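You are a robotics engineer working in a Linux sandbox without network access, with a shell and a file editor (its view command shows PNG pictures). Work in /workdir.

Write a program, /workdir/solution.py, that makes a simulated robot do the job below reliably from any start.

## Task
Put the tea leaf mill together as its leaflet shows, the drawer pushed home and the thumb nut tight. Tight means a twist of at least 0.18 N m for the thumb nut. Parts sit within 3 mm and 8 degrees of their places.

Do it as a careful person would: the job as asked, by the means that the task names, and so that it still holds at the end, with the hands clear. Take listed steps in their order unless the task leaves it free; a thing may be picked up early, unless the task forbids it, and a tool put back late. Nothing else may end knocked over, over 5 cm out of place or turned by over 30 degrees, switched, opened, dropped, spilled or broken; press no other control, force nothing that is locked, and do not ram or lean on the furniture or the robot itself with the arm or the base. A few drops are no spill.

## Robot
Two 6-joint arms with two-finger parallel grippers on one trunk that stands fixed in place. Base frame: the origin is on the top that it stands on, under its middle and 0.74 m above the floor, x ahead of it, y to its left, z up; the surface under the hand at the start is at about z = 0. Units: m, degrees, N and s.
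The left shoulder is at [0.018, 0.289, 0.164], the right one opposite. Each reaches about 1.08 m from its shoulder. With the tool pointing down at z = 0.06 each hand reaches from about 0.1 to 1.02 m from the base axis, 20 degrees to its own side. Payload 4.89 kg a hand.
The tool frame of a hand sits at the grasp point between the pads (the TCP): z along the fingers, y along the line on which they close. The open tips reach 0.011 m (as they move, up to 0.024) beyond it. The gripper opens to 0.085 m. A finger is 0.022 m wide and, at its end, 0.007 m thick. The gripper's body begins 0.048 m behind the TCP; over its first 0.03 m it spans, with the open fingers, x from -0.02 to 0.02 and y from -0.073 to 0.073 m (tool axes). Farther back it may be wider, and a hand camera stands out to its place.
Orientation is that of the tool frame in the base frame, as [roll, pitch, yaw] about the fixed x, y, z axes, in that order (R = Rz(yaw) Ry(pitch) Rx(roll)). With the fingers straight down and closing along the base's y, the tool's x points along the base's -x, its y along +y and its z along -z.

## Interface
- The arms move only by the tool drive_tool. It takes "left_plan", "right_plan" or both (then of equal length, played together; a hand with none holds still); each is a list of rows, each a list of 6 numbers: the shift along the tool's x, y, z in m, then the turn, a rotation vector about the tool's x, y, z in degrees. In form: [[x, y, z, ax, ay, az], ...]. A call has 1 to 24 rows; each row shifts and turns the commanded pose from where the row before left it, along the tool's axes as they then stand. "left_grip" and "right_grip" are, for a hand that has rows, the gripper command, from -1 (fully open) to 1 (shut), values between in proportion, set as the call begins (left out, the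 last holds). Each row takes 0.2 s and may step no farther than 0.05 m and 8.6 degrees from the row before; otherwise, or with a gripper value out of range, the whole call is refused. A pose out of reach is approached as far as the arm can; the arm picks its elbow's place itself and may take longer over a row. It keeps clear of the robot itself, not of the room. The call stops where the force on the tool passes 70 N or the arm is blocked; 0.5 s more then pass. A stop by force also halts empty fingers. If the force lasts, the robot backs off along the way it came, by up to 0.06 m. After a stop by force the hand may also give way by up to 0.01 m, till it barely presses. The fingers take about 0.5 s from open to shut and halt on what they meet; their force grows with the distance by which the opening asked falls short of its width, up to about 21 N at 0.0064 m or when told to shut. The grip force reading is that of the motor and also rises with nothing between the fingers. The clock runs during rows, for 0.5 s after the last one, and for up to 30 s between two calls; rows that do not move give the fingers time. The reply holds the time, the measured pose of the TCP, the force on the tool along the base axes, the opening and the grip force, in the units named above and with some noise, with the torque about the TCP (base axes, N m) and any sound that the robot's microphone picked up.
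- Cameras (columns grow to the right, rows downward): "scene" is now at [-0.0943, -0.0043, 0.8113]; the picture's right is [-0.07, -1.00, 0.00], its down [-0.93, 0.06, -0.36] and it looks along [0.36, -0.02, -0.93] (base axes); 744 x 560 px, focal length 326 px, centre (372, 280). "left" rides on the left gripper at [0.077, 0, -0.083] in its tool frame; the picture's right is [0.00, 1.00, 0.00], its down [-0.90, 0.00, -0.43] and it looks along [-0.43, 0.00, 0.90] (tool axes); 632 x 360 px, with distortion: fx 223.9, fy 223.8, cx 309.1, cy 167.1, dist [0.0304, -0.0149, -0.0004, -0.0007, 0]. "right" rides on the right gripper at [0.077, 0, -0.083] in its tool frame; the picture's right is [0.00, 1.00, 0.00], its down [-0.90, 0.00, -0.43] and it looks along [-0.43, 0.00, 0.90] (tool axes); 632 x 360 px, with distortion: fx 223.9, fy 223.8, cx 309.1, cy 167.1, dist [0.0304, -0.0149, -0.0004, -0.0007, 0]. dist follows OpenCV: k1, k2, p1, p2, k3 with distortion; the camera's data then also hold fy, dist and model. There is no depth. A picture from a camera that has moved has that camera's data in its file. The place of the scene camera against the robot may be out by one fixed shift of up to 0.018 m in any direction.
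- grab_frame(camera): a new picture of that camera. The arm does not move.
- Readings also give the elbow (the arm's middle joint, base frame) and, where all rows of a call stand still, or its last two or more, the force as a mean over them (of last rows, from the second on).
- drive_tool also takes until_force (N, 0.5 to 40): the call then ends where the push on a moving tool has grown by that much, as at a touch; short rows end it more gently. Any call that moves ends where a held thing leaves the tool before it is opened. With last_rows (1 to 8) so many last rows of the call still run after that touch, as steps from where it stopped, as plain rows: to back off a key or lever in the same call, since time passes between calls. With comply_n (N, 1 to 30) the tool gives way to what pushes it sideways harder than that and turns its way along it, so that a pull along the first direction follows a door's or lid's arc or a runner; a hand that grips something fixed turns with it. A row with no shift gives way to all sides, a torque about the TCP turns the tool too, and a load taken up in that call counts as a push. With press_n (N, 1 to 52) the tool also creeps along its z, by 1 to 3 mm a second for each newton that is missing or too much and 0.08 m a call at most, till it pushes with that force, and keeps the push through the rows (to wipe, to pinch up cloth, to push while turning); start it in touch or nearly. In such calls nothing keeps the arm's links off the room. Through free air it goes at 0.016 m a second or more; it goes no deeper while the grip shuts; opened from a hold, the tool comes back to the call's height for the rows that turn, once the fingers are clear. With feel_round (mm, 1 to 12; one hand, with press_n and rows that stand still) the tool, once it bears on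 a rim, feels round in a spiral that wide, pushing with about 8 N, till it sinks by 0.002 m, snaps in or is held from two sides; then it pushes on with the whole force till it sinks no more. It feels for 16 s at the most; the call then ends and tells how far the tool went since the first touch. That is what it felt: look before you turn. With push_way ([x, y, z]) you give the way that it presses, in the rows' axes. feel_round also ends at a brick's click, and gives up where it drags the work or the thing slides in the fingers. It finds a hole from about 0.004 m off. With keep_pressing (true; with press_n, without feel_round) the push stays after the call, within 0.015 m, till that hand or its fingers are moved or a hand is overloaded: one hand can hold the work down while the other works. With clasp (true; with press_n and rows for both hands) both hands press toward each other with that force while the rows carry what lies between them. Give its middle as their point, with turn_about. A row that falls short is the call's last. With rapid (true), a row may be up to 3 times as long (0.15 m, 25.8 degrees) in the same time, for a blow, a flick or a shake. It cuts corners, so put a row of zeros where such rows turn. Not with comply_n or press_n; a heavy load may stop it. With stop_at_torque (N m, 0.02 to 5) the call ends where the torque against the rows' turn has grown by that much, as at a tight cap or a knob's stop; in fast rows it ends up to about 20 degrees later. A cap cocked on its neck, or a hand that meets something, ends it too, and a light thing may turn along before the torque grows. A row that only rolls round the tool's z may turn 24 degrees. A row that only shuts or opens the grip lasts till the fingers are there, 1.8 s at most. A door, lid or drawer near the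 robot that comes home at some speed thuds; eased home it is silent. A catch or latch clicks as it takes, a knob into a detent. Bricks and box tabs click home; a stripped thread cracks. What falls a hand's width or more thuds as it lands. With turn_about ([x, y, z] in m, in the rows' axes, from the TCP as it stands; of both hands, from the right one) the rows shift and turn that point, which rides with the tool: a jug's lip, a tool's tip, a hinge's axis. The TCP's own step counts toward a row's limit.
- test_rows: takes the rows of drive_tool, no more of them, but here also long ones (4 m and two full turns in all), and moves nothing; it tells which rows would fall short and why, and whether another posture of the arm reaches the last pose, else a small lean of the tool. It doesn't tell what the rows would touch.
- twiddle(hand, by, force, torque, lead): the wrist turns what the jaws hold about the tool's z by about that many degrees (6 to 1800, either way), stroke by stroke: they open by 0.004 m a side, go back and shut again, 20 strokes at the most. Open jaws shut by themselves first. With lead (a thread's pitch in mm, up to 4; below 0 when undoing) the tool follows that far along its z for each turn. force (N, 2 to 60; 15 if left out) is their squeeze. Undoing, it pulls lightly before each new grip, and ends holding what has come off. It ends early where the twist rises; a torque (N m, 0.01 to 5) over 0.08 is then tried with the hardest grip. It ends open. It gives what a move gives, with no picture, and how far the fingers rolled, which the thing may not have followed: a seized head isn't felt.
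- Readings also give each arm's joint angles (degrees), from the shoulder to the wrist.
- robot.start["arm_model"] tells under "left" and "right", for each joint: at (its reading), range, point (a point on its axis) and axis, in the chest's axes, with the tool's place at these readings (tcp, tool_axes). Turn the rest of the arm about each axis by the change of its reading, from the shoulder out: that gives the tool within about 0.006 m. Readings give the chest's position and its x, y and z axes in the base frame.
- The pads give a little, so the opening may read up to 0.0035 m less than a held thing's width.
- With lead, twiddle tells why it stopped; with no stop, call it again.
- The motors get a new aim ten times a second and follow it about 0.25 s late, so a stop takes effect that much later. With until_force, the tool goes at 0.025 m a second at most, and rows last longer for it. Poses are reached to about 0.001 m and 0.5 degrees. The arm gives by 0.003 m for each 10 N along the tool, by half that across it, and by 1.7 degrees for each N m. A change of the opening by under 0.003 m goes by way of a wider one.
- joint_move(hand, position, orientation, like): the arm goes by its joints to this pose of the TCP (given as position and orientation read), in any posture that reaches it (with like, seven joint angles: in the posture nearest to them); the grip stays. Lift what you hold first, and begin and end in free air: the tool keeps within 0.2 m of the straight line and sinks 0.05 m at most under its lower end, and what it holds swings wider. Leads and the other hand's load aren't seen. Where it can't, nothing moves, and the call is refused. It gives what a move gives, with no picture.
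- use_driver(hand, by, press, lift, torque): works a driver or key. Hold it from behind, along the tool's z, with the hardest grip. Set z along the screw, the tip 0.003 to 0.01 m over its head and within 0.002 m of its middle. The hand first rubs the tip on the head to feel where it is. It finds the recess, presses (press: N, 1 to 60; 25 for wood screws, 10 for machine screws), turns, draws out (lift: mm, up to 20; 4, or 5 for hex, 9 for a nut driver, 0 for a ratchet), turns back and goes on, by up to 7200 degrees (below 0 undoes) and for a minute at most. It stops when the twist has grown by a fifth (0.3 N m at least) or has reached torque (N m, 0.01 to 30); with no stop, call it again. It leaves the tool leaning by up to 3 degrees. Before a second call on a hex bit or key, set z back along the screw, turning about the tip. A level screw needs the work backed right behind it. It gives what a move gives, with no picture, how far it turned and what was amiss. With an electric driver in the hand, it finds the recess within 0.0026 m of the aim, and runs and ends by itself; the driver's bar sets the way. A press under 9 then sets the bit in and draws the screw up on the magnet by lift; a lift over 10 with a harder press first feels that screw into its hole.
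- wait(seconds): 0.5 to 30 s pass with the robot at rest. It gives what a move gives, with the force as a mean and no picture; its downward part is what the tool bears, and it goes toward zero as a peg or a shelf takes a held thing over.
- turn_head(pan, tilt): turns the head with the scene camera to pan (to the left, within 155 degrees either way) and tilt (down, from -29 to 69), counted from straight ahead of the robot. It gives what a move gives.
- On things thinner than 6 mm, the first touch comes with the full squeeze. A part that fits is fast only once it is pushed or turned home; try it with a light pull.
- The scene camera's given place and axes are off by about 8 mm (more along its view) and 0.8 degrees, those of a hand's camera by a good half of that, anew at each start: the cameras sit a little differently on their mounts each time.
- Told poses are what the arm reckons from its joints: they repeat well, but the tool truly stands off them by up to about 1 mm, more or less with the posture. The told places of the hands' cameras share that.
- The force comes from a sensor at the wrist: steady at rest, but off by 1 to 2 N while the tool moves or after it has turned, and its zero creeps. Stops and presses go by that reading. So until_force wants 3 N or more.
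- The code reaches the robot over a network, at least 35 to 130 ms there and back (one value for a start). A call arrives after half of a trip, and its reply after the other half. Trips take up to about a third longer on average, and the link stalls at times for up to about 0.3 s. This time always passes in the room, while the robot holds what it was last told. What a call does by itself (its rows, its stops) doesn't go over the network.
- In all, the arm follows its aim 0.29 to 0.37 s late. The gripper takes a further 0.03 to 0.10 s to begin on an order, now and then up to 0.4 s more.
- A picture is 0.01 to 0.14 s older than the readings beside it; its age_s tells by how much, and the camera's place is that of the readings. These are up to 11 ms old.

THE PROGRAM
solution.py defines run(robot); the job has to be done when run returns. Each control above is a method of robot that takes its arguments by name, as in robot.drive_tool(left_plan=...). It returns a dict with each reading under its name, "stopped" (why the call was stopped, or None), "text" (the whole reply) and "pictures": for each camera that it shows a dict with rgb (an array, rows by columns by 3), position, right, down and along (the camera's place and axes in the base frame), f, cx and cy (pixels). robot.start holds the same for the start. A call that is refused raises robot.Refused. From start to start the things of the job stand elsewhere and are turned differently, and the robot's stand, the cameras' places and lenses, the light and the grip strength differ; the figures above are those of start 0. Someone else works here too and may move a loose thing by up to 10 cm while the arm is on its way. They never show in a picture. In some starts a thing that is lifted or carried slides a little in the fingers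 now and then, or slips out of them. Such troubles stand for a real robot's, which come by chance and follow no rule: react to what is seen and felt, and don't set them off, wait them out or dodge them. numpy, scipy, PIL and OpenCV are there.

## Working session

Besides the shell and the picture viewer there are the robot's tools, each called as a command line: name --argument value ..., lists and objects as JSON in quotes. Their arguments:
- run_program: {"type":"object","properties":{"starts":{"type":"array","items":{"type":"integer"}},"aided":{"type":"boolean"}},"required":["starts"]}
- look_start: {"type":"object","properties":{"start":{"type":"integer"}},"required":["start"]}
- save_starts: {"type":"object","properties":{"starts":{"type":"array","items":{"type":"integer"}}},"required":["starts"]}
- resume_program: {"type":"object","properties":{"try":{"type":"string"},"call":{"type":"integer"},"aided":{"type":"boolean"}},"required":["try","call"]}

Start 0 reads:
t: 0.0
left_position: [0.5476, 0.1221, 0.2824]
left_orientation: [179.9, 0.0, 180.0]
left_force: [0.0, 0.0, 0.0]
left_moment: [0.0, 0.0, 0.0]
left_opening: 0.0851
left_gripper_force: 0.1
left_joint angles: [17.9, 9.2, 0.0, 89.5, 98.7, 90.1, 17.8]
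left_elbow: [0.1229, 0.3921, 0.5839]
right_position: [0.5136, -0.3268, 0.3611]
right_orientation: [-180.0, 0.0, 179.9]
right_force: [0.0, 0.0, 0.0]
right_moment: [0.0, 0.0, 0.0]
right_opening: 0.0851
right_gripper_force: 0.1
right_joint angles: [-5.2, -6.5, 0.0, 94.0, 87.5, 90.0, -5.1]
right_elbow: [0.013, -0.4089, 0.5861]
chest position: [-0.0, -0.0, 0.1639]
chest axes: [[1.0, -0.0002, 0.0], [0.0002, 1.0, 0.0], [0.0, 0.0, 1.0]]
head pan, tilt: [-3.7, 69.0]
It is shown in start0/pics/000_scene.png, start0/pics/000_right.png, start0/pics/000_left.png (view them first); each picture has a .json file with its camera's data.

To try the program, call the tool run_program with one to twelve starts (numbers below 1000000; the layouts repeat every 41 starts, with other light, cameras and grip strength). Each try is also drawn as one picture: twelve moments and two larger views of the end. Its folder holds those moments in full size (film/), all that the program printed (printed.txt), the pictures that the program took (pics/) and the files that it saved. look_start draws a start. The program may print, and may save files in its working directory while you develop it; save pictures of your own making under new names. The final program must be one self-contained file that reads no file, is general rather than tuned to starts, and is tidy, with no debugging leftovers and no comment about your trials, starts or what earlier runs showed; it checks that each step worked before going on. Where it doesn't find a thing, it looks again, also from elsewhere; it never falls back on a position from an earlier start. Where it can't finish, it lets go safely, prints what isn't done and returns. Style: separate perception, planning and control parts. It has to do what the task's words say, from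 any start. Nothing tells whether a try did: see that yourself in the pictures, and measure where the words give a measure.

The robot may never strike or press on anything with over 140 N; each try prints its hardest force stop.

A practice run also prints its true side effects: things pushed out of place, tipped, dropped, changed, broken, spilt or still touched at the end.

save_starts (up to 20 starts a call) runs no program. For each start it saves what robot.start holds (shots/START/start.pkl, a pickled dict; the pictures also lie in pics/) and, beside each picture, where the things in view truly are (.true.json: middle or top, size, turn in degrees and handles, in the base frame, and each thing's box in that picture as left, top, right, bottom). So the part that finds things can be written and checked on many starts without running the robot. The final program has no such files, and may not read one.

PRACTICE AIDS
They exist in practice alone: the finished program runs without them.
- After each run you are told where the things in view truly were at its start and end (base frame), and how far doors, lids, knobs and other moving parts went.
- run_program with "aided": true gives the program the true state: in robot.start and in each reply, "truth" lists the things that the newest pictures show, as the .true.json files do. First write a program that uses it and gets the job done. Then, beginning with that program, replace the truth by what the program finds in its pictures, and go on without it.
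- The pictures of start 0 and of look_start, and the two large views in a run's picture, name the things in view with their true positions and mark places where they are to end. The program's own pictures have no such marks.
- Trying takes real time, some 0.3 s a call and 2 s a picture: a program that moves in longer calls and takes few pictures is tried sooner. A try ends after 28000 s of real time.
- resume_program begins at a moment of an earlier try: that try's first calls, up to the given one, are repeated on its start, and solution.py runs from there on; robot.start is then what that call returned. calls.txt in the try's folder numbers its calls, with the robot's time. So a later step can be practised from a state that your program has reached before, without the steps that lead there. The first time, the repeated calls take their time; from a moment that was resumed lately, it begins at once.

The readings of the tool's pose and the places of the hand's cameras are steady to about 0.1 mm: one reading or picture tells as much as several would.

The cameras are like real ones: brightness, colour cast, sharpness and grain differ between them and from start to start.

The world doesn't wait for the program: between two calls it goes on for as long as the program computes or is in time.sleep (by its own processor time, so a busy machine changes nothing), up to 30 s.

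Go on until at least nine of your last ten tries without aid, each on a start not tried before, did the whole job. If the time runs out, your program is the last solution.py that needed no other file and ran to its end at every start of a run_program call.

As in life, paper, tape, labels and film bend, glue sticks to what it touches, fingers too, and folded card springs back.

```bash
cd /workdir; ls -laR . | head -50; cat start0/pics/*.json; nproc; free -g; python3 -c "import cv2, numpy, scipy; print(cv2.__version__, numpy.__version__, scipy.__version__)"; python3 --version
```

```text
.:
total 16
drwxr-xr-x  4 agent agent 4096 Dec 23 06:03 .
drwxr-xr-x 22 root  root  4096 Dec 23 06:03 ..
drwxr-xr-x  2 agent agent 4096 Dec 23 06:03 pics
drwxr-xr-x  3 agent agent 4096 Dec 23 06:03 start0

./pics:
total 8
drwxr-xr-x 2 agent agent 4096 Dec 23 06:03 .
drwxr-xr-x 4 agent agent 4096 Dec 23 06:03 ..

./start0:
total 12
drwxr-xr-x 3 agent agent 4096 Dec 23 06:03 .
drwxr-xr-x 4 agent agent 4096 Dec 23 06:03 ..
drwxr-xr-x 2 agent agent 4096 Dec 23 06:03 pics

./start0/pics:
total 1132
drwxr-xr-x 2 agent agent   4096 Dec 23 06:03 .
drwxr-xr-x 3 agent agent   4096 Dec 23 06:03 ..
-rw-r--r-- 1 agent agent    276 Jan  1  1970 000_left.json
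-rw-r--r-- 1 agent agent 297870 Jan  1  1970 000_left.png
-rw-r--r-- 1 agent agent    274 Jan  1  1970 000_right.json
-rw-r--r-- 1 agent agent 256344 Jan  1  1970 000_right.png
-rw-r--r-- 1 agent agent    200 Jan  1  1970 000_scene.json
-rw-r--r-- 1 agent agent 579915 Jan  1  1970 000_scene.png
{"position": [0.4703, 0.1225, 0.3655], "right": [-0.0007, 1.0, 0.0022], "down": [0.9024, -0.0003, 0.4307], "along": [0.4307, 0.0022, -0.9024], "f": 223.9, "cx": 309.1, "cy": 167.1, "fy": 223.8, "dist": [0.0304, -0.0149, -0.0004, -0.0007, 0], "model": "radial", "age_s": 0.019}{"position": [0.4363, -0.3277, 0.4444], "right": [-0.0004, 1.0, 0.0004], "down": [0.903, 0.0002, 0.4296], "along": [0.4296, 0.0006, -0.903], "f": 223.9, "cx": 309.1, "cy": 167.1, "fy": 223.8, "dist": [0.0304, -0.0149, -0.0004, -0.0007, 0], "model": "radial", "age_s": 0.027}{"position": [-0.0943, -0.0043, 0.8113], "right": [-0.065, -0.9979, 0.0], "down": [-0.9315, 0.0607, -0.3586], "along": [0.3579, -0.0233, -0.9335], "f": 325.6, "cx": 372.0, "cy": 280.0, "age_s": 0.024}2
               total        used        free      shared  buff/cache   available
Mem:               3           0           3           0           0           3
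Swap:              0           0           0
4.12.0 2.3.5 1.16.1
Python 3.13.15
```

View /workdir/start0/pics/000_scene.png

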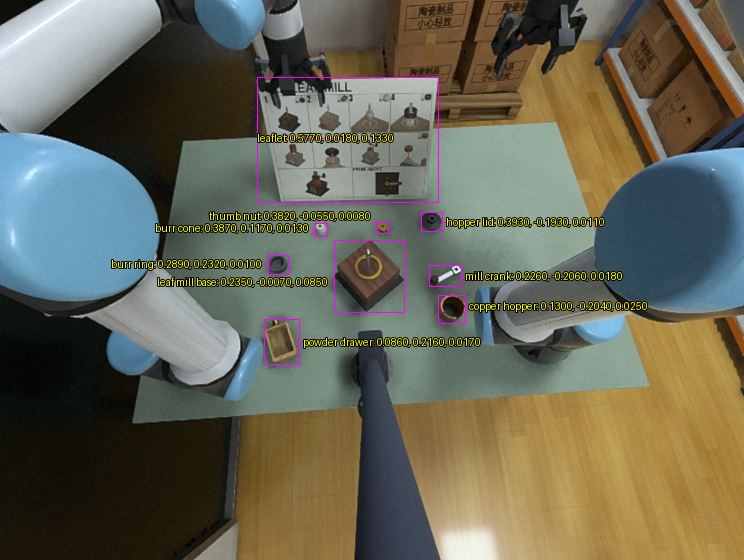

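View /workdir/start0/pics/000_right.png

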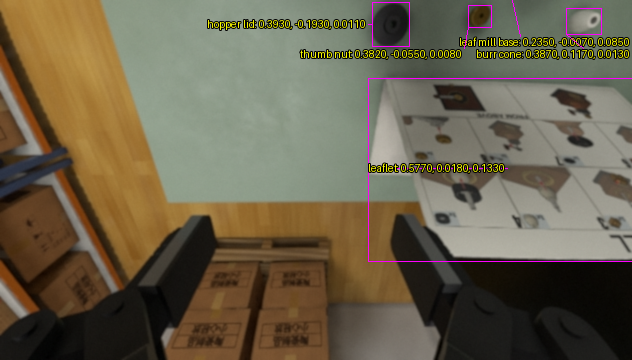

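View /workdir/start0/pics/000_left.png

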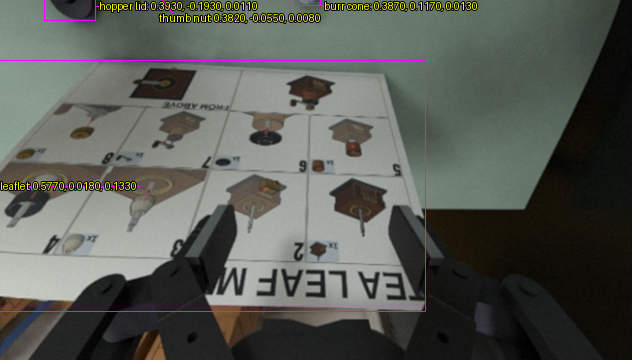

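save_starts --starts '[0,1,2,3,4,5,6,7,8,9,10,11,12,13,14,15,16,17,18,19]'

```text
shots/0: start.pkl, pics/000_scene.true.json, pics/000_right.true.json, pics/000_left.true.json
shots/1: start.pkl, pics/000_scene.true.json, pics/000_right.true.json, pics/000_left.true.json
shots/2: start.pkl, pics/000_scene.true.json, pics/000_right.true.json, pics/000_left.true.json
shots/3: start.pkl, pics/000_scene.true.json, pics/000_right.true.json, pics/000_left.true.json
shots/4: start.pkl, pics/000_scene.true.json, pics/000_right.true.json, pics/000_left.true.json
shots/5: start.pkl, pics/000_scene.true.json, pics/000_right.true.json, pics/000_left.true.json
shots/6: start.pkl, pics/000_scene.true.json, pics/000_right.true.json, pics/000_left.true.json
shots/7: start.pkl, pics/000_scene.true.json, pics/000_right.true.json, pics/000_left.true.json
shots/8: start.pkl, pics/000_scene.true.json, pics/000_right.true.json, pics/000_left.true.json
shots/9: start.pkl, pics/000_scene.true.json, pics/000_right.true.json, pics/000_left.true.json
shots/10: start.pkl, pics/000_scene.true.json, pics/000_right.true.json, pics/000_left.true.json
shots/11: start.pkl, pics/000_scene.true.json, pics/000_right.true.json, pics/000_left.true.json
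shots/12: start.pkl, pics/000_scene.true.json, pics/000_right.true.json, pics/000_left.true.json
shots/13: start.pkl, pics/000_scene.true.json, pics/000_right.true.json, pics/000_left.true.json
shots/14: start.pkl, pics/000_scene.true.json, pics/000_right.true.json, pics/000_left.true.json
shots/15: start.pkl, pics/000_scene.true.json, pics/000_right.true.json, pics/000_left.true.json
shots/16: start.pkl, pics/000_scene.true.json, pics/000_right.true.json, pics/000_left.true.json
shots/17: start.pkl, pics/000_scene.true.json, pics/000_right.true.json, pics/000_left.true.json
shots/18: start.pkl, pics/000_scene.true.json, pics/000_right.true.json, pics/000_left.true.json
shots/19: start.pkl, pics/000_scene.true.json, pics/000_right.true.json, pics/000_left.true.json
```

look_start --start 1

```text
t: 0.0
left_position: [0.5559, 0.0747, 0.3695]
left_orientation: [-180.0, 0.0, 179.9]
left_force: [0.0, 0.0, 0.0]
left_moment: [0.0, 0.0, 0.0]
left_opening: 0.0851
left_gripper_force: 0.0
left_joint angles: [22.0, 13.4, 0.0, 71.6, 85.0, 90.0, 22.0]
left_elbow: [0.1489, 0.3761, 0.5771]
right_position: [0.5113, -0.3429, 0.3581]
right_orientation: [180.0, 0.0, 180.0]
right_force: [0.0, 0.0, 0.0]
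right_moment: [0.0, 0.0, 0.0]
right_opening: 0.0851
right_gripper_force: 0.1
right_joint angles: [-7.3, -7.3, 0.0, 95.2, 87.8, 90.0, -7.3]
right_elbow: [0.0071, -0.4059, 0.586]
chest position: [-0.0, -0.0001, 0.1639]
chest axes: [[1.0, -0.0002, 0.0], [0.0002, 1.0, 0.0], [0.0, 0.0, 1.0]]
head pan, tilt: [3.5, 63.5]
pictures: runs/002_start1/pics/000_scene.png, runs/002_start1/pics/000_right.png, runs/002_start1/pics/000_left.png
```

```bash
cd /workdir; cat shots/0/pics/000_scene.true.json; echo; ls -la shots/0 shots/0/pics; python3 -c "
import pickle
d=pickle.load(open('shots/0/start.pkl','rb'))
for k,v in d.items():
    if k=='pictures':
        for c,p in v.items(): print(c,{a:(b if a!='rgb' else b.shape) for a,b in p.items()})
    else: print(k,repr(v))
"
```

```text
{"time_s": 0.0, "things": [{"name": "leaf mill base", "centre": [0.235, -0.007, 0.085], "size": [0.132, 0.132, 0.17], "yaw": 38.0, "tilt": 0, "foot_top_z": [0.0, 0.17], "box": [334, 240, 404, 312]}, {"name": "powder drawer", "centre": [0.086, 0.216, 0.017], "size": [0.056, 0.101, 0.034], "yaw": 108.0, "tilt": 0, "foot_top_z": [0.0, 0.034], "box": [264, 319, 299, 364]}, {"name": "burr cone", "centre": [0.387, 0.117, 0.013], "size": [0.032, 0.032, 0.026], "yaw": -149.0, "tilt": 0, "foot_top_z": [0.0, 0.026], "box": [315, 223, 327, 236]}, {"name": "burr ring", "centre": [0.289, 0.232, 0.01], "size": [0.048, 0.048, 0.02], "yaw": 129.0, "tilt": 0, "foot_top_z": [0.0, 0.02], "box": [268, 255, 288, 274]}, {"name": "copper hopper", "centre": [0.13, -0.204, 0.025], "size": [0.058, 0.058, 0.05], "yaw": -88.0, "tilt": 0, "foot_top_z": [0.0, 0.05], "box": [438, 295, 465, 323]}, {"name": "hopper lid", "centre": [0.393, -0.193, 0.011], "size": [0.058, 0.058, 0.022], "yaw": -102.0, "tilt": 0, "foot_top_z": [0.0, 0.023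], "box": [421, 212, 442, 231]}, {"name": "mill crank", "centre": [0.226, -0.206, 0.018], "size": [0.093, 0.022, 0.035], "yaw": 115.0, "tilt": 0, "foot_top_z": [0.0, 0.035], "box": [429, 265, 461, 286]}, {"name": "thumb nut", "centre": [0.382, -0.055, 0.008], "size": [0.028, 0.028, 0.015], "yaw": -143.0, "tilt": 0, "foot_top_z": [0.0, 0.015], "box": [377, 222, 388, 233]}, {"name": "leaflet", "centre": [0.577, 0.018, 0.133], "size": [0.42, 0.193, 0.265], "yaw": -92.0, "tilt": 0, "foot_top_z": [0.0, 0.265], "box": [257, 77, 438, 202]}]}
shots/0:
total 2572
drwxr-xr-x  3 agent agent    4096 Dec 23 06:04 .
drwxr-xr-x 22 agent agent    4096 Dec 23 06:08 ..
drwxr-xr-x  2 agent agent    4096 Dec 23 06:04 pics
-rw-r--r--  1 agent agent 2619939 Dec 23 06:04 start.pkl

shots/0/pics:
total 1176
drwxr-xr-x 2 agent agent   4096 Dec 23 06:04 .
drwxr-xr-x 3 agent agent   4096 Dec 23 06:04 ..
-rw-r--r-- 1 agent agent    276 Jan  1  1970 000_left.json
-rw-r--r-- 1 agent agent 304638 Jan  1  1970 000_left.png
-rw-r--r-- 1 agent agent   1407 Jan  1  1970 000_left.true.json
-rw-r--r-- 1 agent agent    274 Jan  1  1970 000_right.json
-rw-r--r-- 1 agent agent 262088 Jan  1  1970 000_right.png
-rw-r--r-- 1 agent agent   1433 Jan  1  1970 000_right.true.json
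-rw-r--r-- 1 agent agent    200 Jan  1  1970 000_scene.json
-rw-r--r-- 1 agent agent 599780 Jan  1  1970 000_scene.png
-rw-r--r-- 1 agent agent   1558 Jan  1  1970 000_scene.true.json
stopped None
text 't: 0.0\nleft_position: [0.5476, 0.1221, 0.2824]\nleft_orientation: [179.9, 0.0, 180.0]\nleft_force: [0.0, 0.0, 0.0]\nleft_moment: [0.0, 0.0, 0.0]\nleft_opening: 0.0851\nleft_gripper_force: 0.1\nleft_joint angles: [17.9, 9.2, 0.0, 89.5, 98.7, 90.1, 17.8]\nleft_elbow: [0.1229, 0.3921, 0.5839]\nright_position: [0.5136, -0.3268, 0.3611]\nright_orientation: [-180.0, 0.0, 179.9]\nright_force: [0.0, 0.0, 0.0]\nright_moment: [0.0, 0.0, 0.0]\nright_opening: 0.0851\nright_gripper_force: 0.1\nright_joint angles: [-5.2, -6.5, 0.0, 94.0, 87.5, 90.0, -5.1]\nright_elbow: [0.013, -0.4089, 0.5861]\nchest position: [-0.0, -0.0, 0.1639]\nchest axes: [[1.0, -0.0002, 0.0], [0.0002, 1.0, 0.0], [0.0, 0.0, 1.0]]\nhead pan, tilt: [-3.7, 69.0]'
t 0.0
left_position [0.5476, 0.1221, 0.2824]
left_orientation [179.9, 0.0, 180.0]
left_force [0.0, 0.0, 0.0]
left_moment [0.0, 0.0, 0.0]
left_opening 0.0851
left_gripper_force 0.1
left_joint angles [17.9, 9.2, 0.0, 89.5, 98.7, 90.1, 17.8]
left_elbow [0.1229, 0.3921, 0.5839]
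right_position [0.5136, -0.3268, 0.3611]
right_orientation [-180.0, 0.0, 179.9]
right_force [0.0, 0.0, 0.0]
right_moment [0.0, 0.0, 0.0]
right_opening 0.0851
right_gripper_force 0.1
right_joint angles [-5.2, -6.5, 0.0, 94.0, 87.5, 90.0, -5.1]
right_elbow [0.013, -0.4089, 0.5861]
chest position [-0.0, -0.0, 0.1639]
chest axes [[1.0, -0.0002, 0.0], [0.0002, 1.0, 0.0], [0.0, 0.0, 1.0]]
head pan, tilt [-3.7, 69.0]
scene {'position': array([-0.0943, -0.0043,  0.8113]), 'right': array([-0.065 , -0.9979,  0.    ]), 'down': array([-0.9315,  0.0607, -0.3586]), 'along': array([ 0.3579, -0.0233, -0.9335]), 'f': 325.6, 'cx': 372.0, 'cy': 280.0, 'age_s': 0.024, 'rgb': (560, 744, 3)}
right {'position': array([ 0.4363, -0.3277,  0.4444]), 'right': array([-4.e-04,  1.e+00,  4.e-04]), 'down': array([9.030e-01, 2.000e-04, 4.296e-01]), 'along': array([ 4.296e-01,  6.000e-04, -9.030e-01]), 'f': 223.9, 'cx': 309.1, 'cy': 167.1, 'fy': 223.8, 'dist': array([ 0.0304, -0.0149, -0.0004, -0.0007,  0.    ]), 'model': 'radial', 'age_s': 0.027, 'rgb': (360, 632, 3)}
left {'position': array([0.4703, 0.1225, 0.3655]), 'right': array([-7.0e-04,  1.0e+00,  2.2e-03]), 'down': array([ 9.024e-01, -3.000e-04,  4.307e-01]), 'along': array([ 0.4307,  0.0022, -0.9024]), 'f': 223.9, 'cx': 309.1, 'cy': 167.1, 'fy': 223.8, 'dist': array([ 0.0304, -0.0149, -0.0004, -0.0007,  0.    ]), 'model': 'radial', 'age_s': 0.019, 'rgb': (360, 632, 3)}
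arm_model {'left': {'at': [17.87, 9.19, 0.0, 89.49, 98.69, 90.07, 17.85], 'range': [[-170.0, 170.0], [-95.0, 112.0], [0.0, 0.0], [2.0, 164.0], [-66.0, 273.0], [-170.0, 170.0], [-175.0, 175.0]], 'point': [[0.06, 0.42, 0.0], [0.0177, 0.2887, 0.0], [0.0177, 0.2887, 0.0], [0.1224, 0.3925, 0.4196], [0.4912, 0.2736, 0.3604], [0.4523, 0.1527, 0.3604], [0.5475, 0.1221, 0.2605]], 'axis': [[0.0, 0.0, -1.0], [0.3069, 0.9517, 0.0], [0.0, 0.0, 0.0], [0.3069, 0.9517, 0.0], [-0.3069, -0.9517, 0.0], [0.9517, -0.3069, 0.0002], [-0.0006, -0.0011, 1.0]], 'slides': [False, False, False, False, False, False, False], 'tcp': [0.5476, 0.1223, 0.1184], 'tool_axes': [[-1.0, 0.0004, -0.0006], [0.0004, 1.0, 0.0011], [0.0006, 0.0011, -1.0]]}, 'right': {'at': [-5.17, -6.51, 0.0, 94.02, 87.49, 90.05, -5.12], 'range': [[-170.0, 170.0], [-95.0, 112.0], [0.0, 0.0], [2.0, 164.0], [-66.0, 273.0], [-170.0, 170.0], [-175.0, 175.0]], 'point': [[0.06, -0.42, 0.0], [0.0724, -0.2826, 0.0], [0.0724, -0.2826, 0.0], [0.0127, -0.4087, 0.4223], [0.4027, -0.444, 0.4394], [0.4141, -0.3175, 0.4394], [0.5137, -0.3266, 0.3393]], 'axis': [[0.0, 0.0, 1.0], [0.0901, 0.9959, 0.0], [0.0, 0.0, 0.0], [0.0901, 0.9959, 0.0], [-0.0901, -0.9959, 0.0], [-0.9959, 0.0901, 0.0002], [-0.0003, -0.0008, -1.0]], 'slides': [False, False, False, False, False, False, False], 'tcp': [0.5137, -0.3267, 0.1973], 'tool_axes': [[-1.0, 0.0009, 0.0003], [0.0009, 1.0, -0.0008], [-0.0003, -0.0008, -1.0]]}}
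```

View /workdir/runs/002_start1/pics/000_scene.png

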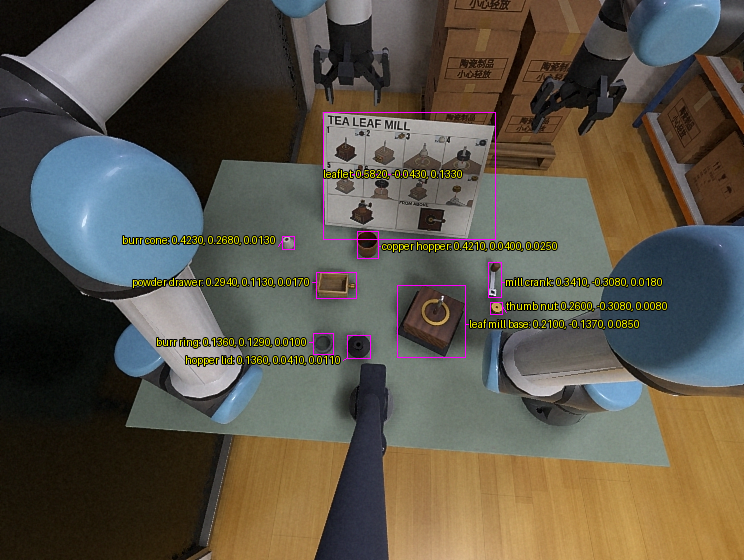

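```bash
cd /workdir; cat > tab.py <<'E'
import json,glob,pickle,sys,os
for s in sorted(int(x) for x in os.listdir('shots')):
    t=json.load(open(f'shots/{s}/pics/000_scene.true.json'))
    d=pickle.load(open(f'shots/{s}/start.pkl','rb'))
    print(s,d['head pan, tilt'],d['left_position'],d['right_position'],d['arm_model']['left']['point'][0],d['chest position'], d['pictures']['scene']['position'], d['pictures']['scene']['f'],d['pictures']['left']['f'])
    for th in t['things']:
        print('    %-16s'%th['name'],th['centre'],th['size'],th['yaw'],th['tilt'],{k:v for k,v in th.items() if k not in('name','centre','size','yaw','tilt','foot_top_z','box')} or '')
E
python3 tab.py | head -120
python3 -c "
import pickle,numpy as np,cv2
ims=[]
for s in range(2,14):
    d=pickle.load(open(f'shots/{s}/start.pkl','rb'))
    im=d['pictures']['scene']['rgb'][60:460,120:640,::-1].copy()
    cv2.putText(im,str(s),(5,25),0,1,(0,0,255),2)
    ims.append(im)
cv2.imwrite('m.png',np.vstack([np.hstack(ims[i*3:i*3+3]) for i in range(4)]))
"
```

```text
0 [-3.7, 69.0] [0.5476, 0.1221, 0.2824] [0.5136, -0.3268, 0.3611] [0.06, 0.42, 0.0] [-0.0, -0.0, 0.1639] [-0.0943 -0.0043  0.8113] 325.6 223.9
    leaf mill base   [0.235, -0.007, 0.085] [0.132, 0.132, 0.17] 38.0 0 
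    powder drawer    [0.086, 0.216, 0.017] [0.056, 0.101, 0.034] 108.0 0 
    burr cone        [0.387, 0.117, 0.013] [0.032, 0.032, 0.026] -149.0 0 
    burr ring        [0.289, 0.232, 0.01] [0.048, 0.048, 0.02] 129.0 0 
    copper hopper    [0.13, -0.204, 0.025] [0.058, 0.058, 0.05] -88.0 0 
    hopper lid       [0.393, -0.193, 0.011] [0.058, 0.058, 0.022] -102.0 0 
    mill crank       [0.226, -0.206, 0.018] [0.093, 0.022, 0.035] 115.0 0 
    thumb nut        [0.382, -0.055, 0.008] [0.028, 0.028, 0.015] -143.0 0 
    leaflet          [0.577, 0.018, 0.133] [0.42, 0.193, 0.265] -92.0 0 
1 [3.5, 63.5] [0.5559, 0.0747, 0.3695] [0.5113, -0.3429, 0.3581] [0.06, 0.42, 0.0] [-0.0, -0.0001, 0.1639] [-0.0849  0.0046  0.8181] 332.5 223.9
    leaf mill base   [0.21, -0.137, 0.085] [0.132, 0.132, 0.17] 157.0 0 
    powder drawer    [0.294, 0.113, 0.017] [0.056, 0.101, 0.034] 0.0 0 
    burr cone        [0.423, 0.268, 0.013] [0.032, 0.032, 0.026] -176.0 0 
    burr ring        [0.136, 0.129, 0.01] [0.048, 0.048, 0.02] -88.0 0 
    copper hopper    [0.421, 0.04, 0.025] [0.058, 0.058, 0.05] 25.0 0 
    hopper lid       [0.136, 0.041, 0.011] [0.058, 0.058, 0.022] 12.0 0 
    mill crank       [0.341, -0.308, 0.018] [0.093, 0.022, 0.035] -9.0 0 
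    thumb nut        [0.26, -0.308, 0.008] [0.028, 0.028, 0.015] -76.0 0 
    leaflet          [0.582, -0.043, 0.133] [0.42, 0.193, 0.265] -93.0 0 
2 [4.9, 65.3] [0.616, 0.3638, 0.3326] [0.5391, -0.1558, 0.3232] [0.06, 0.42, 0.0] [-0.0001, -0.0001, 0.164] [-0.088   0.0061  0.8158] 382.0 223.9
    leaf mill base   [0.326, 0.04, 0.085] [0.132, 0.132, 0.17] -108.0 0 
    powder drawer    [0.156, 0.242, 0.017] [0.056, 0.101, 0.034] 135.0 0 
    burr cone        [0.404, 0.258, 0.013] [0.032, 0.032, 0.026] 159.0 0 
    burr ring        [0.303, 0.32, 0.01] [0.048, 0.048, 0.02] 107.0 0 
    copper hopper    [0.285, -0.162, 0.025] [0.058, 0.058, 0.05] 157.0 0 
    hopper lid       [0.097, -0.266, 0.011] [0.058, 0.058, 0.022] -49.0 0 
    mill crank       [0.167, 0.009, 0.018] [0.093, 0.022, 0.035] -88.0 0 
    thumb nut        [0.384, -0.14, 0.008] [0.028, 0.028, 0.015] 111.0 0 
    leaflet          [0.594, 0.205, 0.133] [0.42, 0.193, 0.265] -90.0 0 Traceback (most recent call last):
  File "/workdir/tab.py", line 5, in <module>
    print(s,d['head pan, tilt'],d['left_position'],d['right_position'],d['arm_model']['left']['point'][0],d['chest position'], d['pictures']['scene']['position'], d['pictures']['scene']['f'],d['pictures']['left']['f'])
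            ~^^^^^^^^^^^^^^^^^^
KeyError: 'head pan, tilt'
```

View /workdir/m.png

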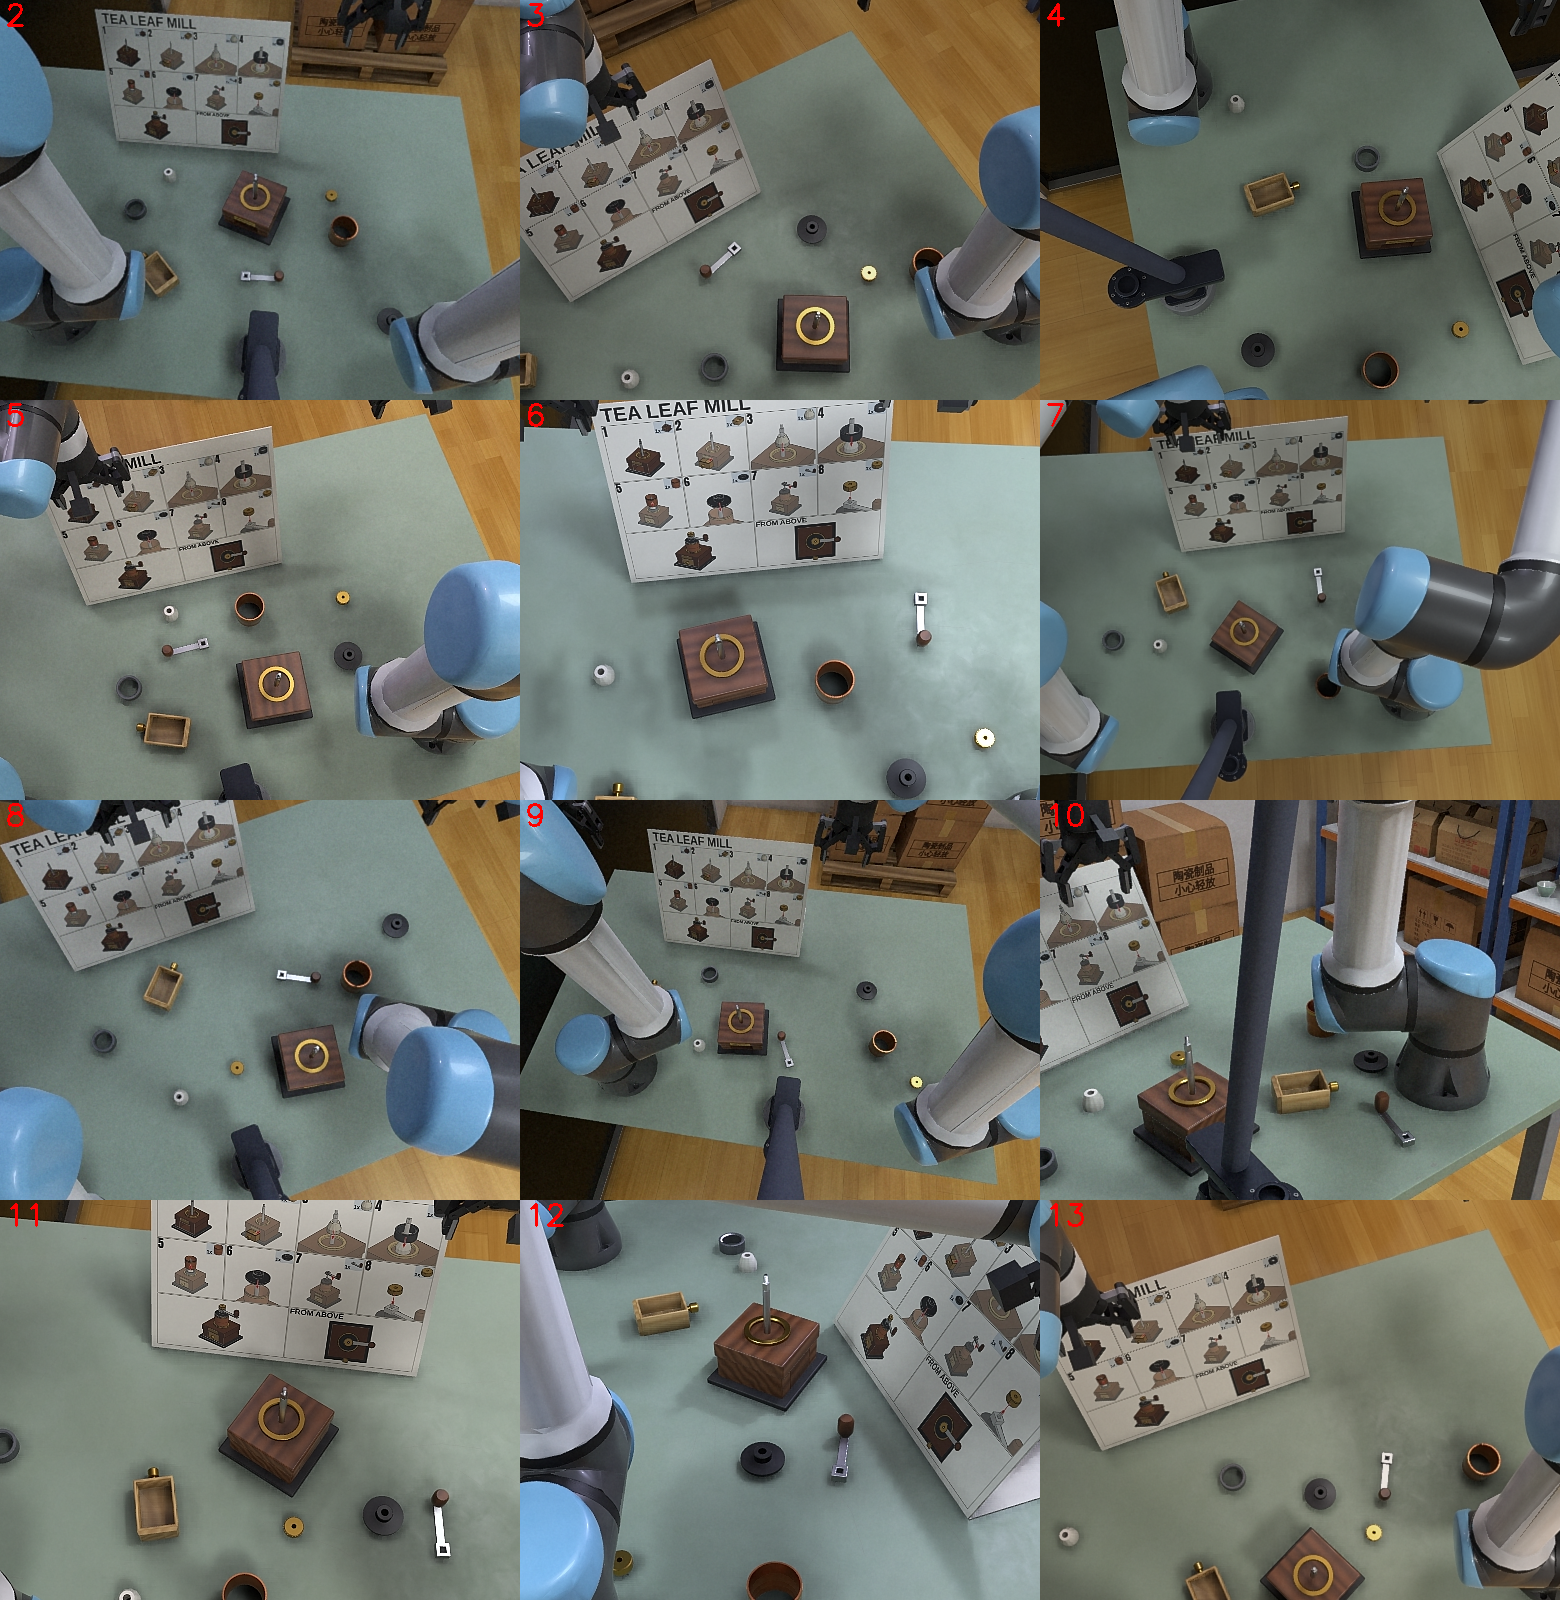

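save_starts --starts '[20,21,22,23,24,25,26,27,28,29,30,31,32,33,34,35,36,37,38,39]'

```text
shots/20: start.pkl, pics/000_scene.true.json, pics/000_right.true.json, pics/000_left.true.json
shots/21: start.pkl, pics/000_scene.true.json, pics/000_right.true.json, pics/000_left.true.json
shots/22: start.pkl, pics/000_scene.true.json, pics/000_right.true.json, pics/000_left.true.json
shots/23: start.pkl, pics/000_scene.true.json, pics/000_right.true.json, pics/000_left.true.json
shots/24: start.pkl, pics/000_scene.true.json, pics/000_right.true.json, pics/000_left.true.json
shots/25: start.pkl, pics/000_scene.true.json, pics/000_right.true.json, pics/000_left.true.json
shots/26: start.pkl, pics/000_scene.true.json, pics/000_right.true.json, pics/000_left.true.json
shots/27: start.pkl, pics/000_scene.true.json, pics/000_right.true.json, pics/000_left.true.json
shots/28: start.pkl, pics/000_scene.true.json, pics/000_right.true.json, pics/000_left.true.json
shots/29: start.pkl, pics/000_scene.true.json, pics/000_right.true.json, pics/000_left.true.json
shots/30: start.pkl, pics/000_scene.true.json, pics/000_right.true.json, pics/000_left.true.json
shots/31: start.pkl, pics/000_scene.true.json, pics/000_right.true.json, pics/000_left.true.json
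shots/32: start.pkl, pics/000_scene.true.json, pics/000_right.true.json, pics/000_left.true.json
shots/33: start.pkl, pics/000_scene.true.json, pics/000_right.true.json, pics/000_left.true.json
shots/34: start.pkl, pics/000_scene.true.json, pics/000_right.true.json, pics/000_left.true.json
shots/35: start.pkl, pics/000_scene.true.json, pics/000_right.true.json, pics/000_left.true.json
shots/36: start.pkl, pics/000_scene.true.json, pics/000_right.true.json, pics/000_left.true.json
shots/37: start.pkl, pics/000_scene.true.json, pics/000_right.true.json, pics/000_left.true.json
shots/38: start.pkl, pics/000_scene.true.json, pics/000_right.true.json, pics/000_left.true.json
shots/39: start.pkl, pics/000_scene.true.json, pics/000_right.true.json, pics/000_left.true.json
```

```bash
cd /workdir; cat > tab.py <<'E'
import json,glob,pickle,sys,os
import numpy as np
short={'leaf mill base':'B','powder drawer':'D','burr cone':'C','burr ring':'R','copper hopper':'H','hopper lid':'L','mill crank':'K','thumb nut':'N','leaflet':'F'}
for s in sorted(int(x) for x in os.listdir('shots')):
    T={}
    for c in('scene','left','right'):
        for th in json.load(open(f'shots/{s}/pics/000_{c}.true.json'))['things']: T[th['name']]=th
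    d=pickle.load(open(f'shots/{s}/start.pkl','rb'))
    print(s,d.get('head pan, tilt'),d['left_position'],d['right_position'],np.round(d['pictures']['scene']['position'],2), d['pictures']['scene']['f'])
    print('    ',' '.join('%s(%d,%d,%d)'%(short.get(n,n),th['centre'][0]*1000,th['centre'][1]*1000,th['yaw']) + (' TILT' if th['tilt'] else '') for n,th in T.items()))
E
python3 tab.py
```

```text
0 [-3.7, 69.0] [0.5476, 0.1221, 0.2824] [0.5136, -0.3268, 0.3611] [-0.09 -0.    0.81] 325.6
     B(235,-7,38) D(86,216,108) C(387,117,-149) R(289,232,129) H(130,-204,-88) L(393,-193,-102) K(226,-206,115) N(382,-55,-143) F(577,18,-92)
1 [3.5, 63.5] [0.5559, 0.0747, 0.3695] [0.5113, -0.3429, 0.3581] [-0.08  0.    0.82] 332.5
     B(210,-137,157) D(294,113,0) C(423,268,-176) R(136,129,-88) H(421,40,25) L(136,41,12) K(341,-308,-9) N(260,-308,-76) F(582,-43,-93)
2 [4.9, 65.3] [0.616, 0.3638, 0.3326] [0.5391, -0.1558, 0.3232] [-0.09  0.01  0.82] 382.0
     B(326,40,-108) D(156,242,135) C(404,258,159) R(303,320,107) H(285,-162,157) L(97,-266,-49) K(167,9,-88) N(384,-140,111) F(594,205,-90)
3 None [0.5535, 0.0904, 0.3501] [0.5906, -0.4401, 0.2939] [0.   0.1  1.16] 639.2
     B(190,-73,59) D(399,438,155) C(283,251,-82) R(226,110,146) H(193,-319,121) L(369,-176,146) K(398,9,105) N(238,-223,-75) F(573,85,-87)
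4 None [0.5831, 0.2164, 0.3218] [0.5081, -0.2373, 0.2974] [ 0.11 -0.28  1.04] 584.0
     B(391,26,-10) D(194,134,95) C(170,343,-9) R(386,159,65) H(284,-227,-60) L(96,-139,-23) K(93,-291,42) N(445,-196,8) F(622,-69,-89)
5 None [0.5487, 0.1175, 0.2728] [0.5733, -0.4381, 0.2903] [0.05 0.   1.04] 532.7
     B(196,-114,175) D(177,114,158) C(406,49,16) R(275,161,-137) H(365,-109,-82) L(224,-278,127) K(326,35,90) N(345,-307,119) F(559,-1,-92)
6 None [0.5412, 0.2835, 0.2817] [0.5284, -0.1887, 0.3779] [ 0.01 -0.03  1.01] 655.0
     B(297,54,106) D(64,196,91) C(279,243,56) R(65,91,7) H(277,-115,144) L(142,-225,-124) K(393,-256,179) N(206,-344,-80) F(565,26,-81)
7 None [0.5606, 0.0236, 0.3044] [0.5772, -0.4699, 0.3771] [-0.05 -0.12  1.16] 481.0
     B(209,-39,-127) D(336,141,107) C(202,172,176) R(222,283,-52) H(77,-224,-71) K(329,-226,-178) F(552,-85,-86)
8 None [0.5605, -0.0091, 0.3417] [0.4141, -0.4954, 0.3416] [0.06 0.01 1.03] 498.5
     B(155,-172,-101) D(417,49,47) C(180,100,-131) R(347,210,103) H(285,-334,-4) L(367,-472,172) K(333,-224,-119) N(195,-30,-46) F(613,15,-91)
9 [8.0, 67.3] [0.5389, 0.5771, 0.2752] [0.5578, -0.0606, 0.2767] [-0.09  0.01  0.81] 313.6
     B(203,137,-84) D(265,416,93) C(146,249,-94) R(363,268,-114) H(211,-227,-93) L(374,-188,-37) K(165,19,24) N(127,-319,-122) F(558,225,-90)
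10 None [0.4718, -0.0516, 0.2806] [0.429, -0.5254, 0.3732] [-0.51  0.29  0.66] 677.7
     B(182,-42,11) D(152,-219,-24) C(333,57,-30) R(244,169,135) H(298,-363,-132) L(162,-361,1) K(24,-282,-13) N(359,-105,-96) F(574,16,-81)
11 None [0.5428, 0.1418, 0.3622] [0.5026, -0.2492, 0.3437] [-0.08 -0.03  1.03] 743.7
     B(364,-31,152) D(245,135,104) C(104,151,87) R(309,376,-168) H(120,-5,-174) L(262,-189,-74) K(256,-270,5) N(230,-63,81) F(597,-28,-91)
12 None [0.4623, 0.1087, 0.3655] [0.5462, -0.3647, 0.2762] [ 0.19 -0.78  0.68] 715.2
     B(335,4,-130) D(200,163,96) C(352,292,129) R(334,362,17) H(270,-388,-72) L(295,-172,70) K(400,-180,69) N(107,-299,123) F(584,-93,-82)
13 None [0.5273, 0.1909, 0.374] [0.6414, -0.4734, 0.2949] [0.05 0.05 1.17] 646.8
     B(162,-9,28) D(200,168,98) C(368,383,-68) R(381,71,-37) H(263,-366,-31) L(302,-72,85) K(294,-195,154) N(205,-139,-82) F(616,87,-87)
14 None [0.4745, -0.016, 0.2867] [0.5173, -0.6219, 0.338] [-0.06 -0.09  1.16] 588.7
     B(268,-38,64) D(158,160,-100) C(180,237,-137) R(285,292,145) L(389,-270,90) K(186,-241,179) N(55,-191,-97) F(491,79,-84)
15 None [0.5325, 0.1762, 0.375] [0.5247, -0.199, 0.3181] [0.06 0.01 1.05] 591.9
     B(313,28,-161) D(139,8,-84) C(167,317,-48) R(185,158,106) H(434,-231,65) L(207,-320,58) K(301,-221,10) N(339,-325,143) F(597,-88,-87)
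16 None [0.5311, 0.1799, 0.3428] [0.5326, -0.342, 0.2846] [ 0.1  -0.77  0.6 ] 688.6
     B(384,-98,97) D(136,-179,8) C(310,201,96) R(218,10,-3) H(270,-347,-70) L(358,-268,-174) K(324,118,-23) N(266,-81,-57) F(603,-89,-84)
17 None [0.5423, 0.145, 0.3697] [0.4939, -0.2662, 0.3453] [-0.02 -0.26  0.99] 622.2
     B(203,-55,56) D(253,126,37) C(398,169,59) R(271,275,56) H(392,10,-179) L(403,-369,-26) K(338,-204,31) N(316,-355,52) F(550,-75,-92)
18 [-5.9, 63.6] [0.6256, 0.0923, 0.3023] [0.5326, -0.4406, 0.3298] [-0.09 -0.01  0.82] 301.0
     B(182,36,-36) D(214,293,-56) C(248,196,55) R(353,159,-12) L(48,-123,-127) K(329,-132,-137) N(322,-221,44) F(572,68,-93)
19 None [0.5036, 0.2474, 0.3531] [0.5255, -0.196, 0.3734] [-0.06  0.02  1.02] 645.9
     B(364,75,-90) D(280,204,111) C(226,369,-18) R(220,64,94) H(233,-257,105) L(168,-348,-89) K(133,-91,153) N(291,-83,87) F(584,78,-93)
20 None [0.5823, 0.2089, 0.3598] [0.5328, -0.2788, 0.3281] [ 0.01 -0.09  1.08] 475.1
     B(208,67,-15) D(168,230,96) C(332,234,-89) R(350,75,96) H(94,-105,-121) L(244,-238,-180) K(325,-328,-77) N(206,-140,24) F(563,33,-86)
21 None [0.5577, 0.0599, 0.3135] [0.5486, -0.5696, 0.322] [-0.17 -0.07  1.16] 573.4
     B(208,-165,-68) D(214,153,-171) C(318,232,-59) R(285,330,38) H(53,-257,155) L(337,-311,24) K(428,-71,126) F(605,-61,-89)
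22 None [0.475, 0.2988, 0.3227] [0.537, -0.1619, 0.3015] [0.09 0.03 0.97] 586.9
     B(249,-4,95) D(132,203,-51) C(328,317,11) R(122,53,123) H(295,141,0) L(382,12,17) K(423,-144,111) N(36,-103,11) F(602,-10,-89)
23 None [0.4977, 0.2596, 0.3115] [0.5375, -0.1612, 0.3578] [-0.04  0.1   0.98] 493.8
     B(324,45,161) D(356,235,-4) C(450,166,101) R(95,172,-59) H(413,-175,-34) L(269,-202,-137) K(127,66,47) N(350,-74,-78) F(611,31,-94)
24 None [0.5439, 0.3928, 0.2975] [0.5542, -0.0871, 0.3339] [ 0.   -0.06  1.07] 565.3
     B(354,57,83) D(180,125,-58) C(242,294,172) R(198,364,13) H(149,14,150) L(97,-273,122) K(350,-205,149) N(337,-107,142) F(554,-32,-90)
25 None [0.5196, 0.2116, 0.3076] [0.5133, -0.2272, 0.3334] [0.03 0.1  0.97] 619.0
     B(279,-124,3) D(115,198,-40) C(465,269,-141) R(316,11,-112) H(406,-57,154) L(86,-255,152) K(357,146,114) N(241,-240,-84) F(566,-96,-92)
26 [12.0, 63.5] [0.6182, 0.4289, 0.2835] [0.54, -0.152, 0.3161] [-0.09  0.02  0.82] 316.5
     B(215,74,105) D(71,152,-169) C(477,434,-147) R(302,280,-6) H(359,-180,119) L(321,-82,89) K(173,-118,-129) N(390,30,14) F(580,29,-97)
27 None [0.5469, 0.1264, 0.3174] [0.473, -0.3012, 0.3342] [ 0.06 -0.05  1.02] 446.2
     B(207,-44,98) D(359,-63,-143) C(288,289,127) R(344,152,-51) H(260,-216,-22) L(266,-392,-178) K(131,-191,-96) N(237,-304,-122) F(595,-134,-85)
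28 None [0.5517, 0.1028, 0.3324] [0.5606, -0.4124, 0.297] [0.02 0.1  1.14] 441.9
     B(194,-153,-153) D(276,70,-89) C(39,155,76) R(271,298,-112) H(388,-25,127) L(400,-283,108) K(148,-1,114) N(275,-328,160) F(598,82,-98)
29 None [0.5618, 0.4105, 0.3772] [0.5563, -0.0719, 0.3356] [-0.04 -1.08  0.66] 769.3
     B(172,167,-24) D(355,91,-167) C(361,272,-79) R(371,367,171) H(207,6,168) K(326,-217,-130) N(288,-114,-3) F(579,-18,-79)
30 None [0.3877, -0.0209, 0.3694] [0.485, -0.4891, 0.3426] [-0.16  0.16  1.33] 769.3
     B(293,-111,-90) D(265,31,114) C(430,14,161) R(413,173,-160) H(363,-284,-152) L(418,-132,4) K(160,-216,-14) N(268,-254,-163) F(618,-157,-91)
31 None [0.5402, 0.1527, 0.3552] [0.5017, -0.2514, 0.2743] [0.07 0.34 1.11] 480.8
     B(416,-124,86) D(238,278,81) C(242,106,42) R(145,560,-170) H(240,-94,151) L(238,-206,-41) K(143,-10,71) N(99,-211,-152) F(618,109,-91)
32 None [0.3878, -0.0289, 0.3608] [0.4667, -0.4435, 0.3625] [0.07 0.16 1.05] 397.0
     B(199,-42,-25) D(371,127,-53) C(59,182,72) R(292,245,62) H(403,-127,2) L(215,-284,166) K(295,-485,140) N(354,-263,-35) F(570,-107,-96)
33 None [0.5609, -0.0026, 0.3397] [0.3684, -0.485, 0.3762] [ 0.09 -0.07  1.01] 407.4
     B(317,-148,72) D(280,11,-117) C(139,-105,-147) R(347,131,79) H(261,-287,-131) L(377,-437,69) K(410,-315,167) N(245,-453,-62) F(599,-141,-97)
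34 None [0.561, 0.0199, 0.3022] [0.4852, -0.3845, 0.291] [ 0.08 -0.12  1.04] 625.4
     B(239,-69,-148) D(441,150,149) C(272,288,-137) R(246,95,-167) H(426,-388,-149) L(422,8,-57) K(319,-310,-3) N(227,-386,53) F(604,-174,-87)
35 None [0.4999, 0.2543, 0.2846] [0.5354, -0.1672, 0.3258] [-0.09  0.06  1.01] 667.7
     B(231,48,82) D(295,-114,53) C(413,244,114) R(395,26,72) H(423,-72,173) L(231,-259,-136) K(109,-201,155) N(319,-362,122) F(600,41,-89)
36 None [0.4655, 0.0904, 0.3543] [0.5039, -0.3154, 0.3147] [-0.07  0.06  1.07] 530.1
     B(158,6,37) D(340,264,48) C(145,278,95) R(396,63,95) H(376,-141,142) L(442,-369,59) K(259,-289,76) N(179,-352,176) F(586,-65,-95)
37 None [0.4778, 0.2934, 0.3025] [0.5908, -0.1881, 0.3361] [-0.01  0.22  1.08] 581.8
     B(230,79,-144) D(78,117,172) C(414,427,-104) R(167,495,6) H(266,-343,-117) L(326,-208,70) K(392,51,-45) N(459,-119,80) F(602,157,-83)
38 None [0.6407, 0.0936, 0.2919] [0.4691, -0.3075, 0.3237] [0.1  0.01 1.02] 552.6
     B(388,-63,88) D(257,101,100) C(310,182,-158) R(131,-45,-59) H(137,-209,170) L(208,-311,-101) K(250,-179,-179) N(245,-246,-175) F(610,-47,-87)
39 None [0.5558, 0.074, 0.3462] [0.4616, -0.3193, 0.3726] [ 0.03 -0.22  1.01] 490.7
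     B(281,-59,-88) D(271,126,-38) C(142,-39,-123) R(290,302,-120) H(90,-174,17) L(411,-176,-177) K(445,11,137) N(229,-385,-147) F(609,-82,-93)
```

```bash
cd /workdir; mkdir -p dev; cat > dev/x_common.py <<'E'
import numpy as np, cv2, pickle, time
from scipy.spatial.transform import Rotation as Rot
def Rof(o): return Rot.from_euler('xyz',o,degrees=True).as_matrix()
def down(yaw,tilt=0):
    return Rot.from_euler('z',yaw,degrees=True).as_matrix()@Rot.from_euler('y',-tilt,degrees=True).as_matrix()@np.diag([-1.,1,-1])
class X:
    def __init__(s,robot):
        s.r=robot; s.last=robot.start; s.n=0
    def pose(s,h): return np.array(s.last[h+'_position']),Rof(s.last[h+'_orientation'])
    def go(s,h,p,R=None,step=0.045,rstep=8,grip=None,**kw):
        p0,R0=s.pose(h); p=np.array(p,float)
        if R is None: R=R0
        rv=Rot.from_matrix(R0.T@R).as_rotvec(degrees=True)
        n=max(1,int(np.ceil(max(np.linalg.norm(p-p0)/step,np.linalg.norm(rv)/rstep))))
        rows=[]
        for i in range(n):
            Ri=R0@Rot.from_rotvec(rv*i/n,degrees=True).as_matrix()
            rows.append([float(v) for v in list(Ri.T@(p-p0)/n)+list(rv/n)])
        for i in range(0,n,24):
            a={h+'_plan':rows[i:i+24]}
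            if grip is not None: a[h+'_grip']=grip
            s.last=s.r.drive_tool(**a,**kw)
            if s.last['stopped']: print('STOP',s.last['stopped']); break
        print('go',h,np.round(p,4),'->',s.last[h+'_position'],s.last[h+'_orientation'],s.last[h+'_force'],s.last['t'],list(s.last.get('pictures',{})))
        return s.last
    def shot(s,c,name):
        r=s.r.grab_frame(camera=c)
        pickle.dump(dict(pic=dict(r['pictures'][c]),last={k:v for k,v in s.last.items() if k!='pictures'},truth=r.get('truth')),open(name+'.pkl','wb'))
        cv2.imwrite(name+'.png',r['pictures'][c]['rgb'][:,:,::-1])
        return r
E
cat dev/x_common.py > solution.py; cat >> solution.py <<'E'
def run(robot):
    x=X(robot)
    T={t['name']:t for t in robot.start['truth']['things']} if isinstance(robot.start['truth'],dict) else {t['name']:t for t in robot.start['truth']}
    print(robot.start['truth'])
    h='left'
    r=x.go(h,[0.45,0.12,0.34]); print(r['text'])
    R=down(0,40)
    x.go(h,[0.40,0.12,0.30],R)
    r=x.shot(h,'leaf0'); print(r['text'], r.keys())
    i=1
    for (px,pz) in [(0.50,0.235),(0.465,0.165),(0.44,0.11)]:
        for y in ([0.17,0.07,-0.03,-0.13] if i!=5 else [-0.13,-0.03,0.07,0.17]):
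            if pz<0.12:
                continue
            x.go(h,[px-0.02,y,pz],R)
            x.shot(h,'leaf%d'%i); i+=1
    x.go(h,[0.40,0.12,0.30],R)
E
```

```text
(no output)
```

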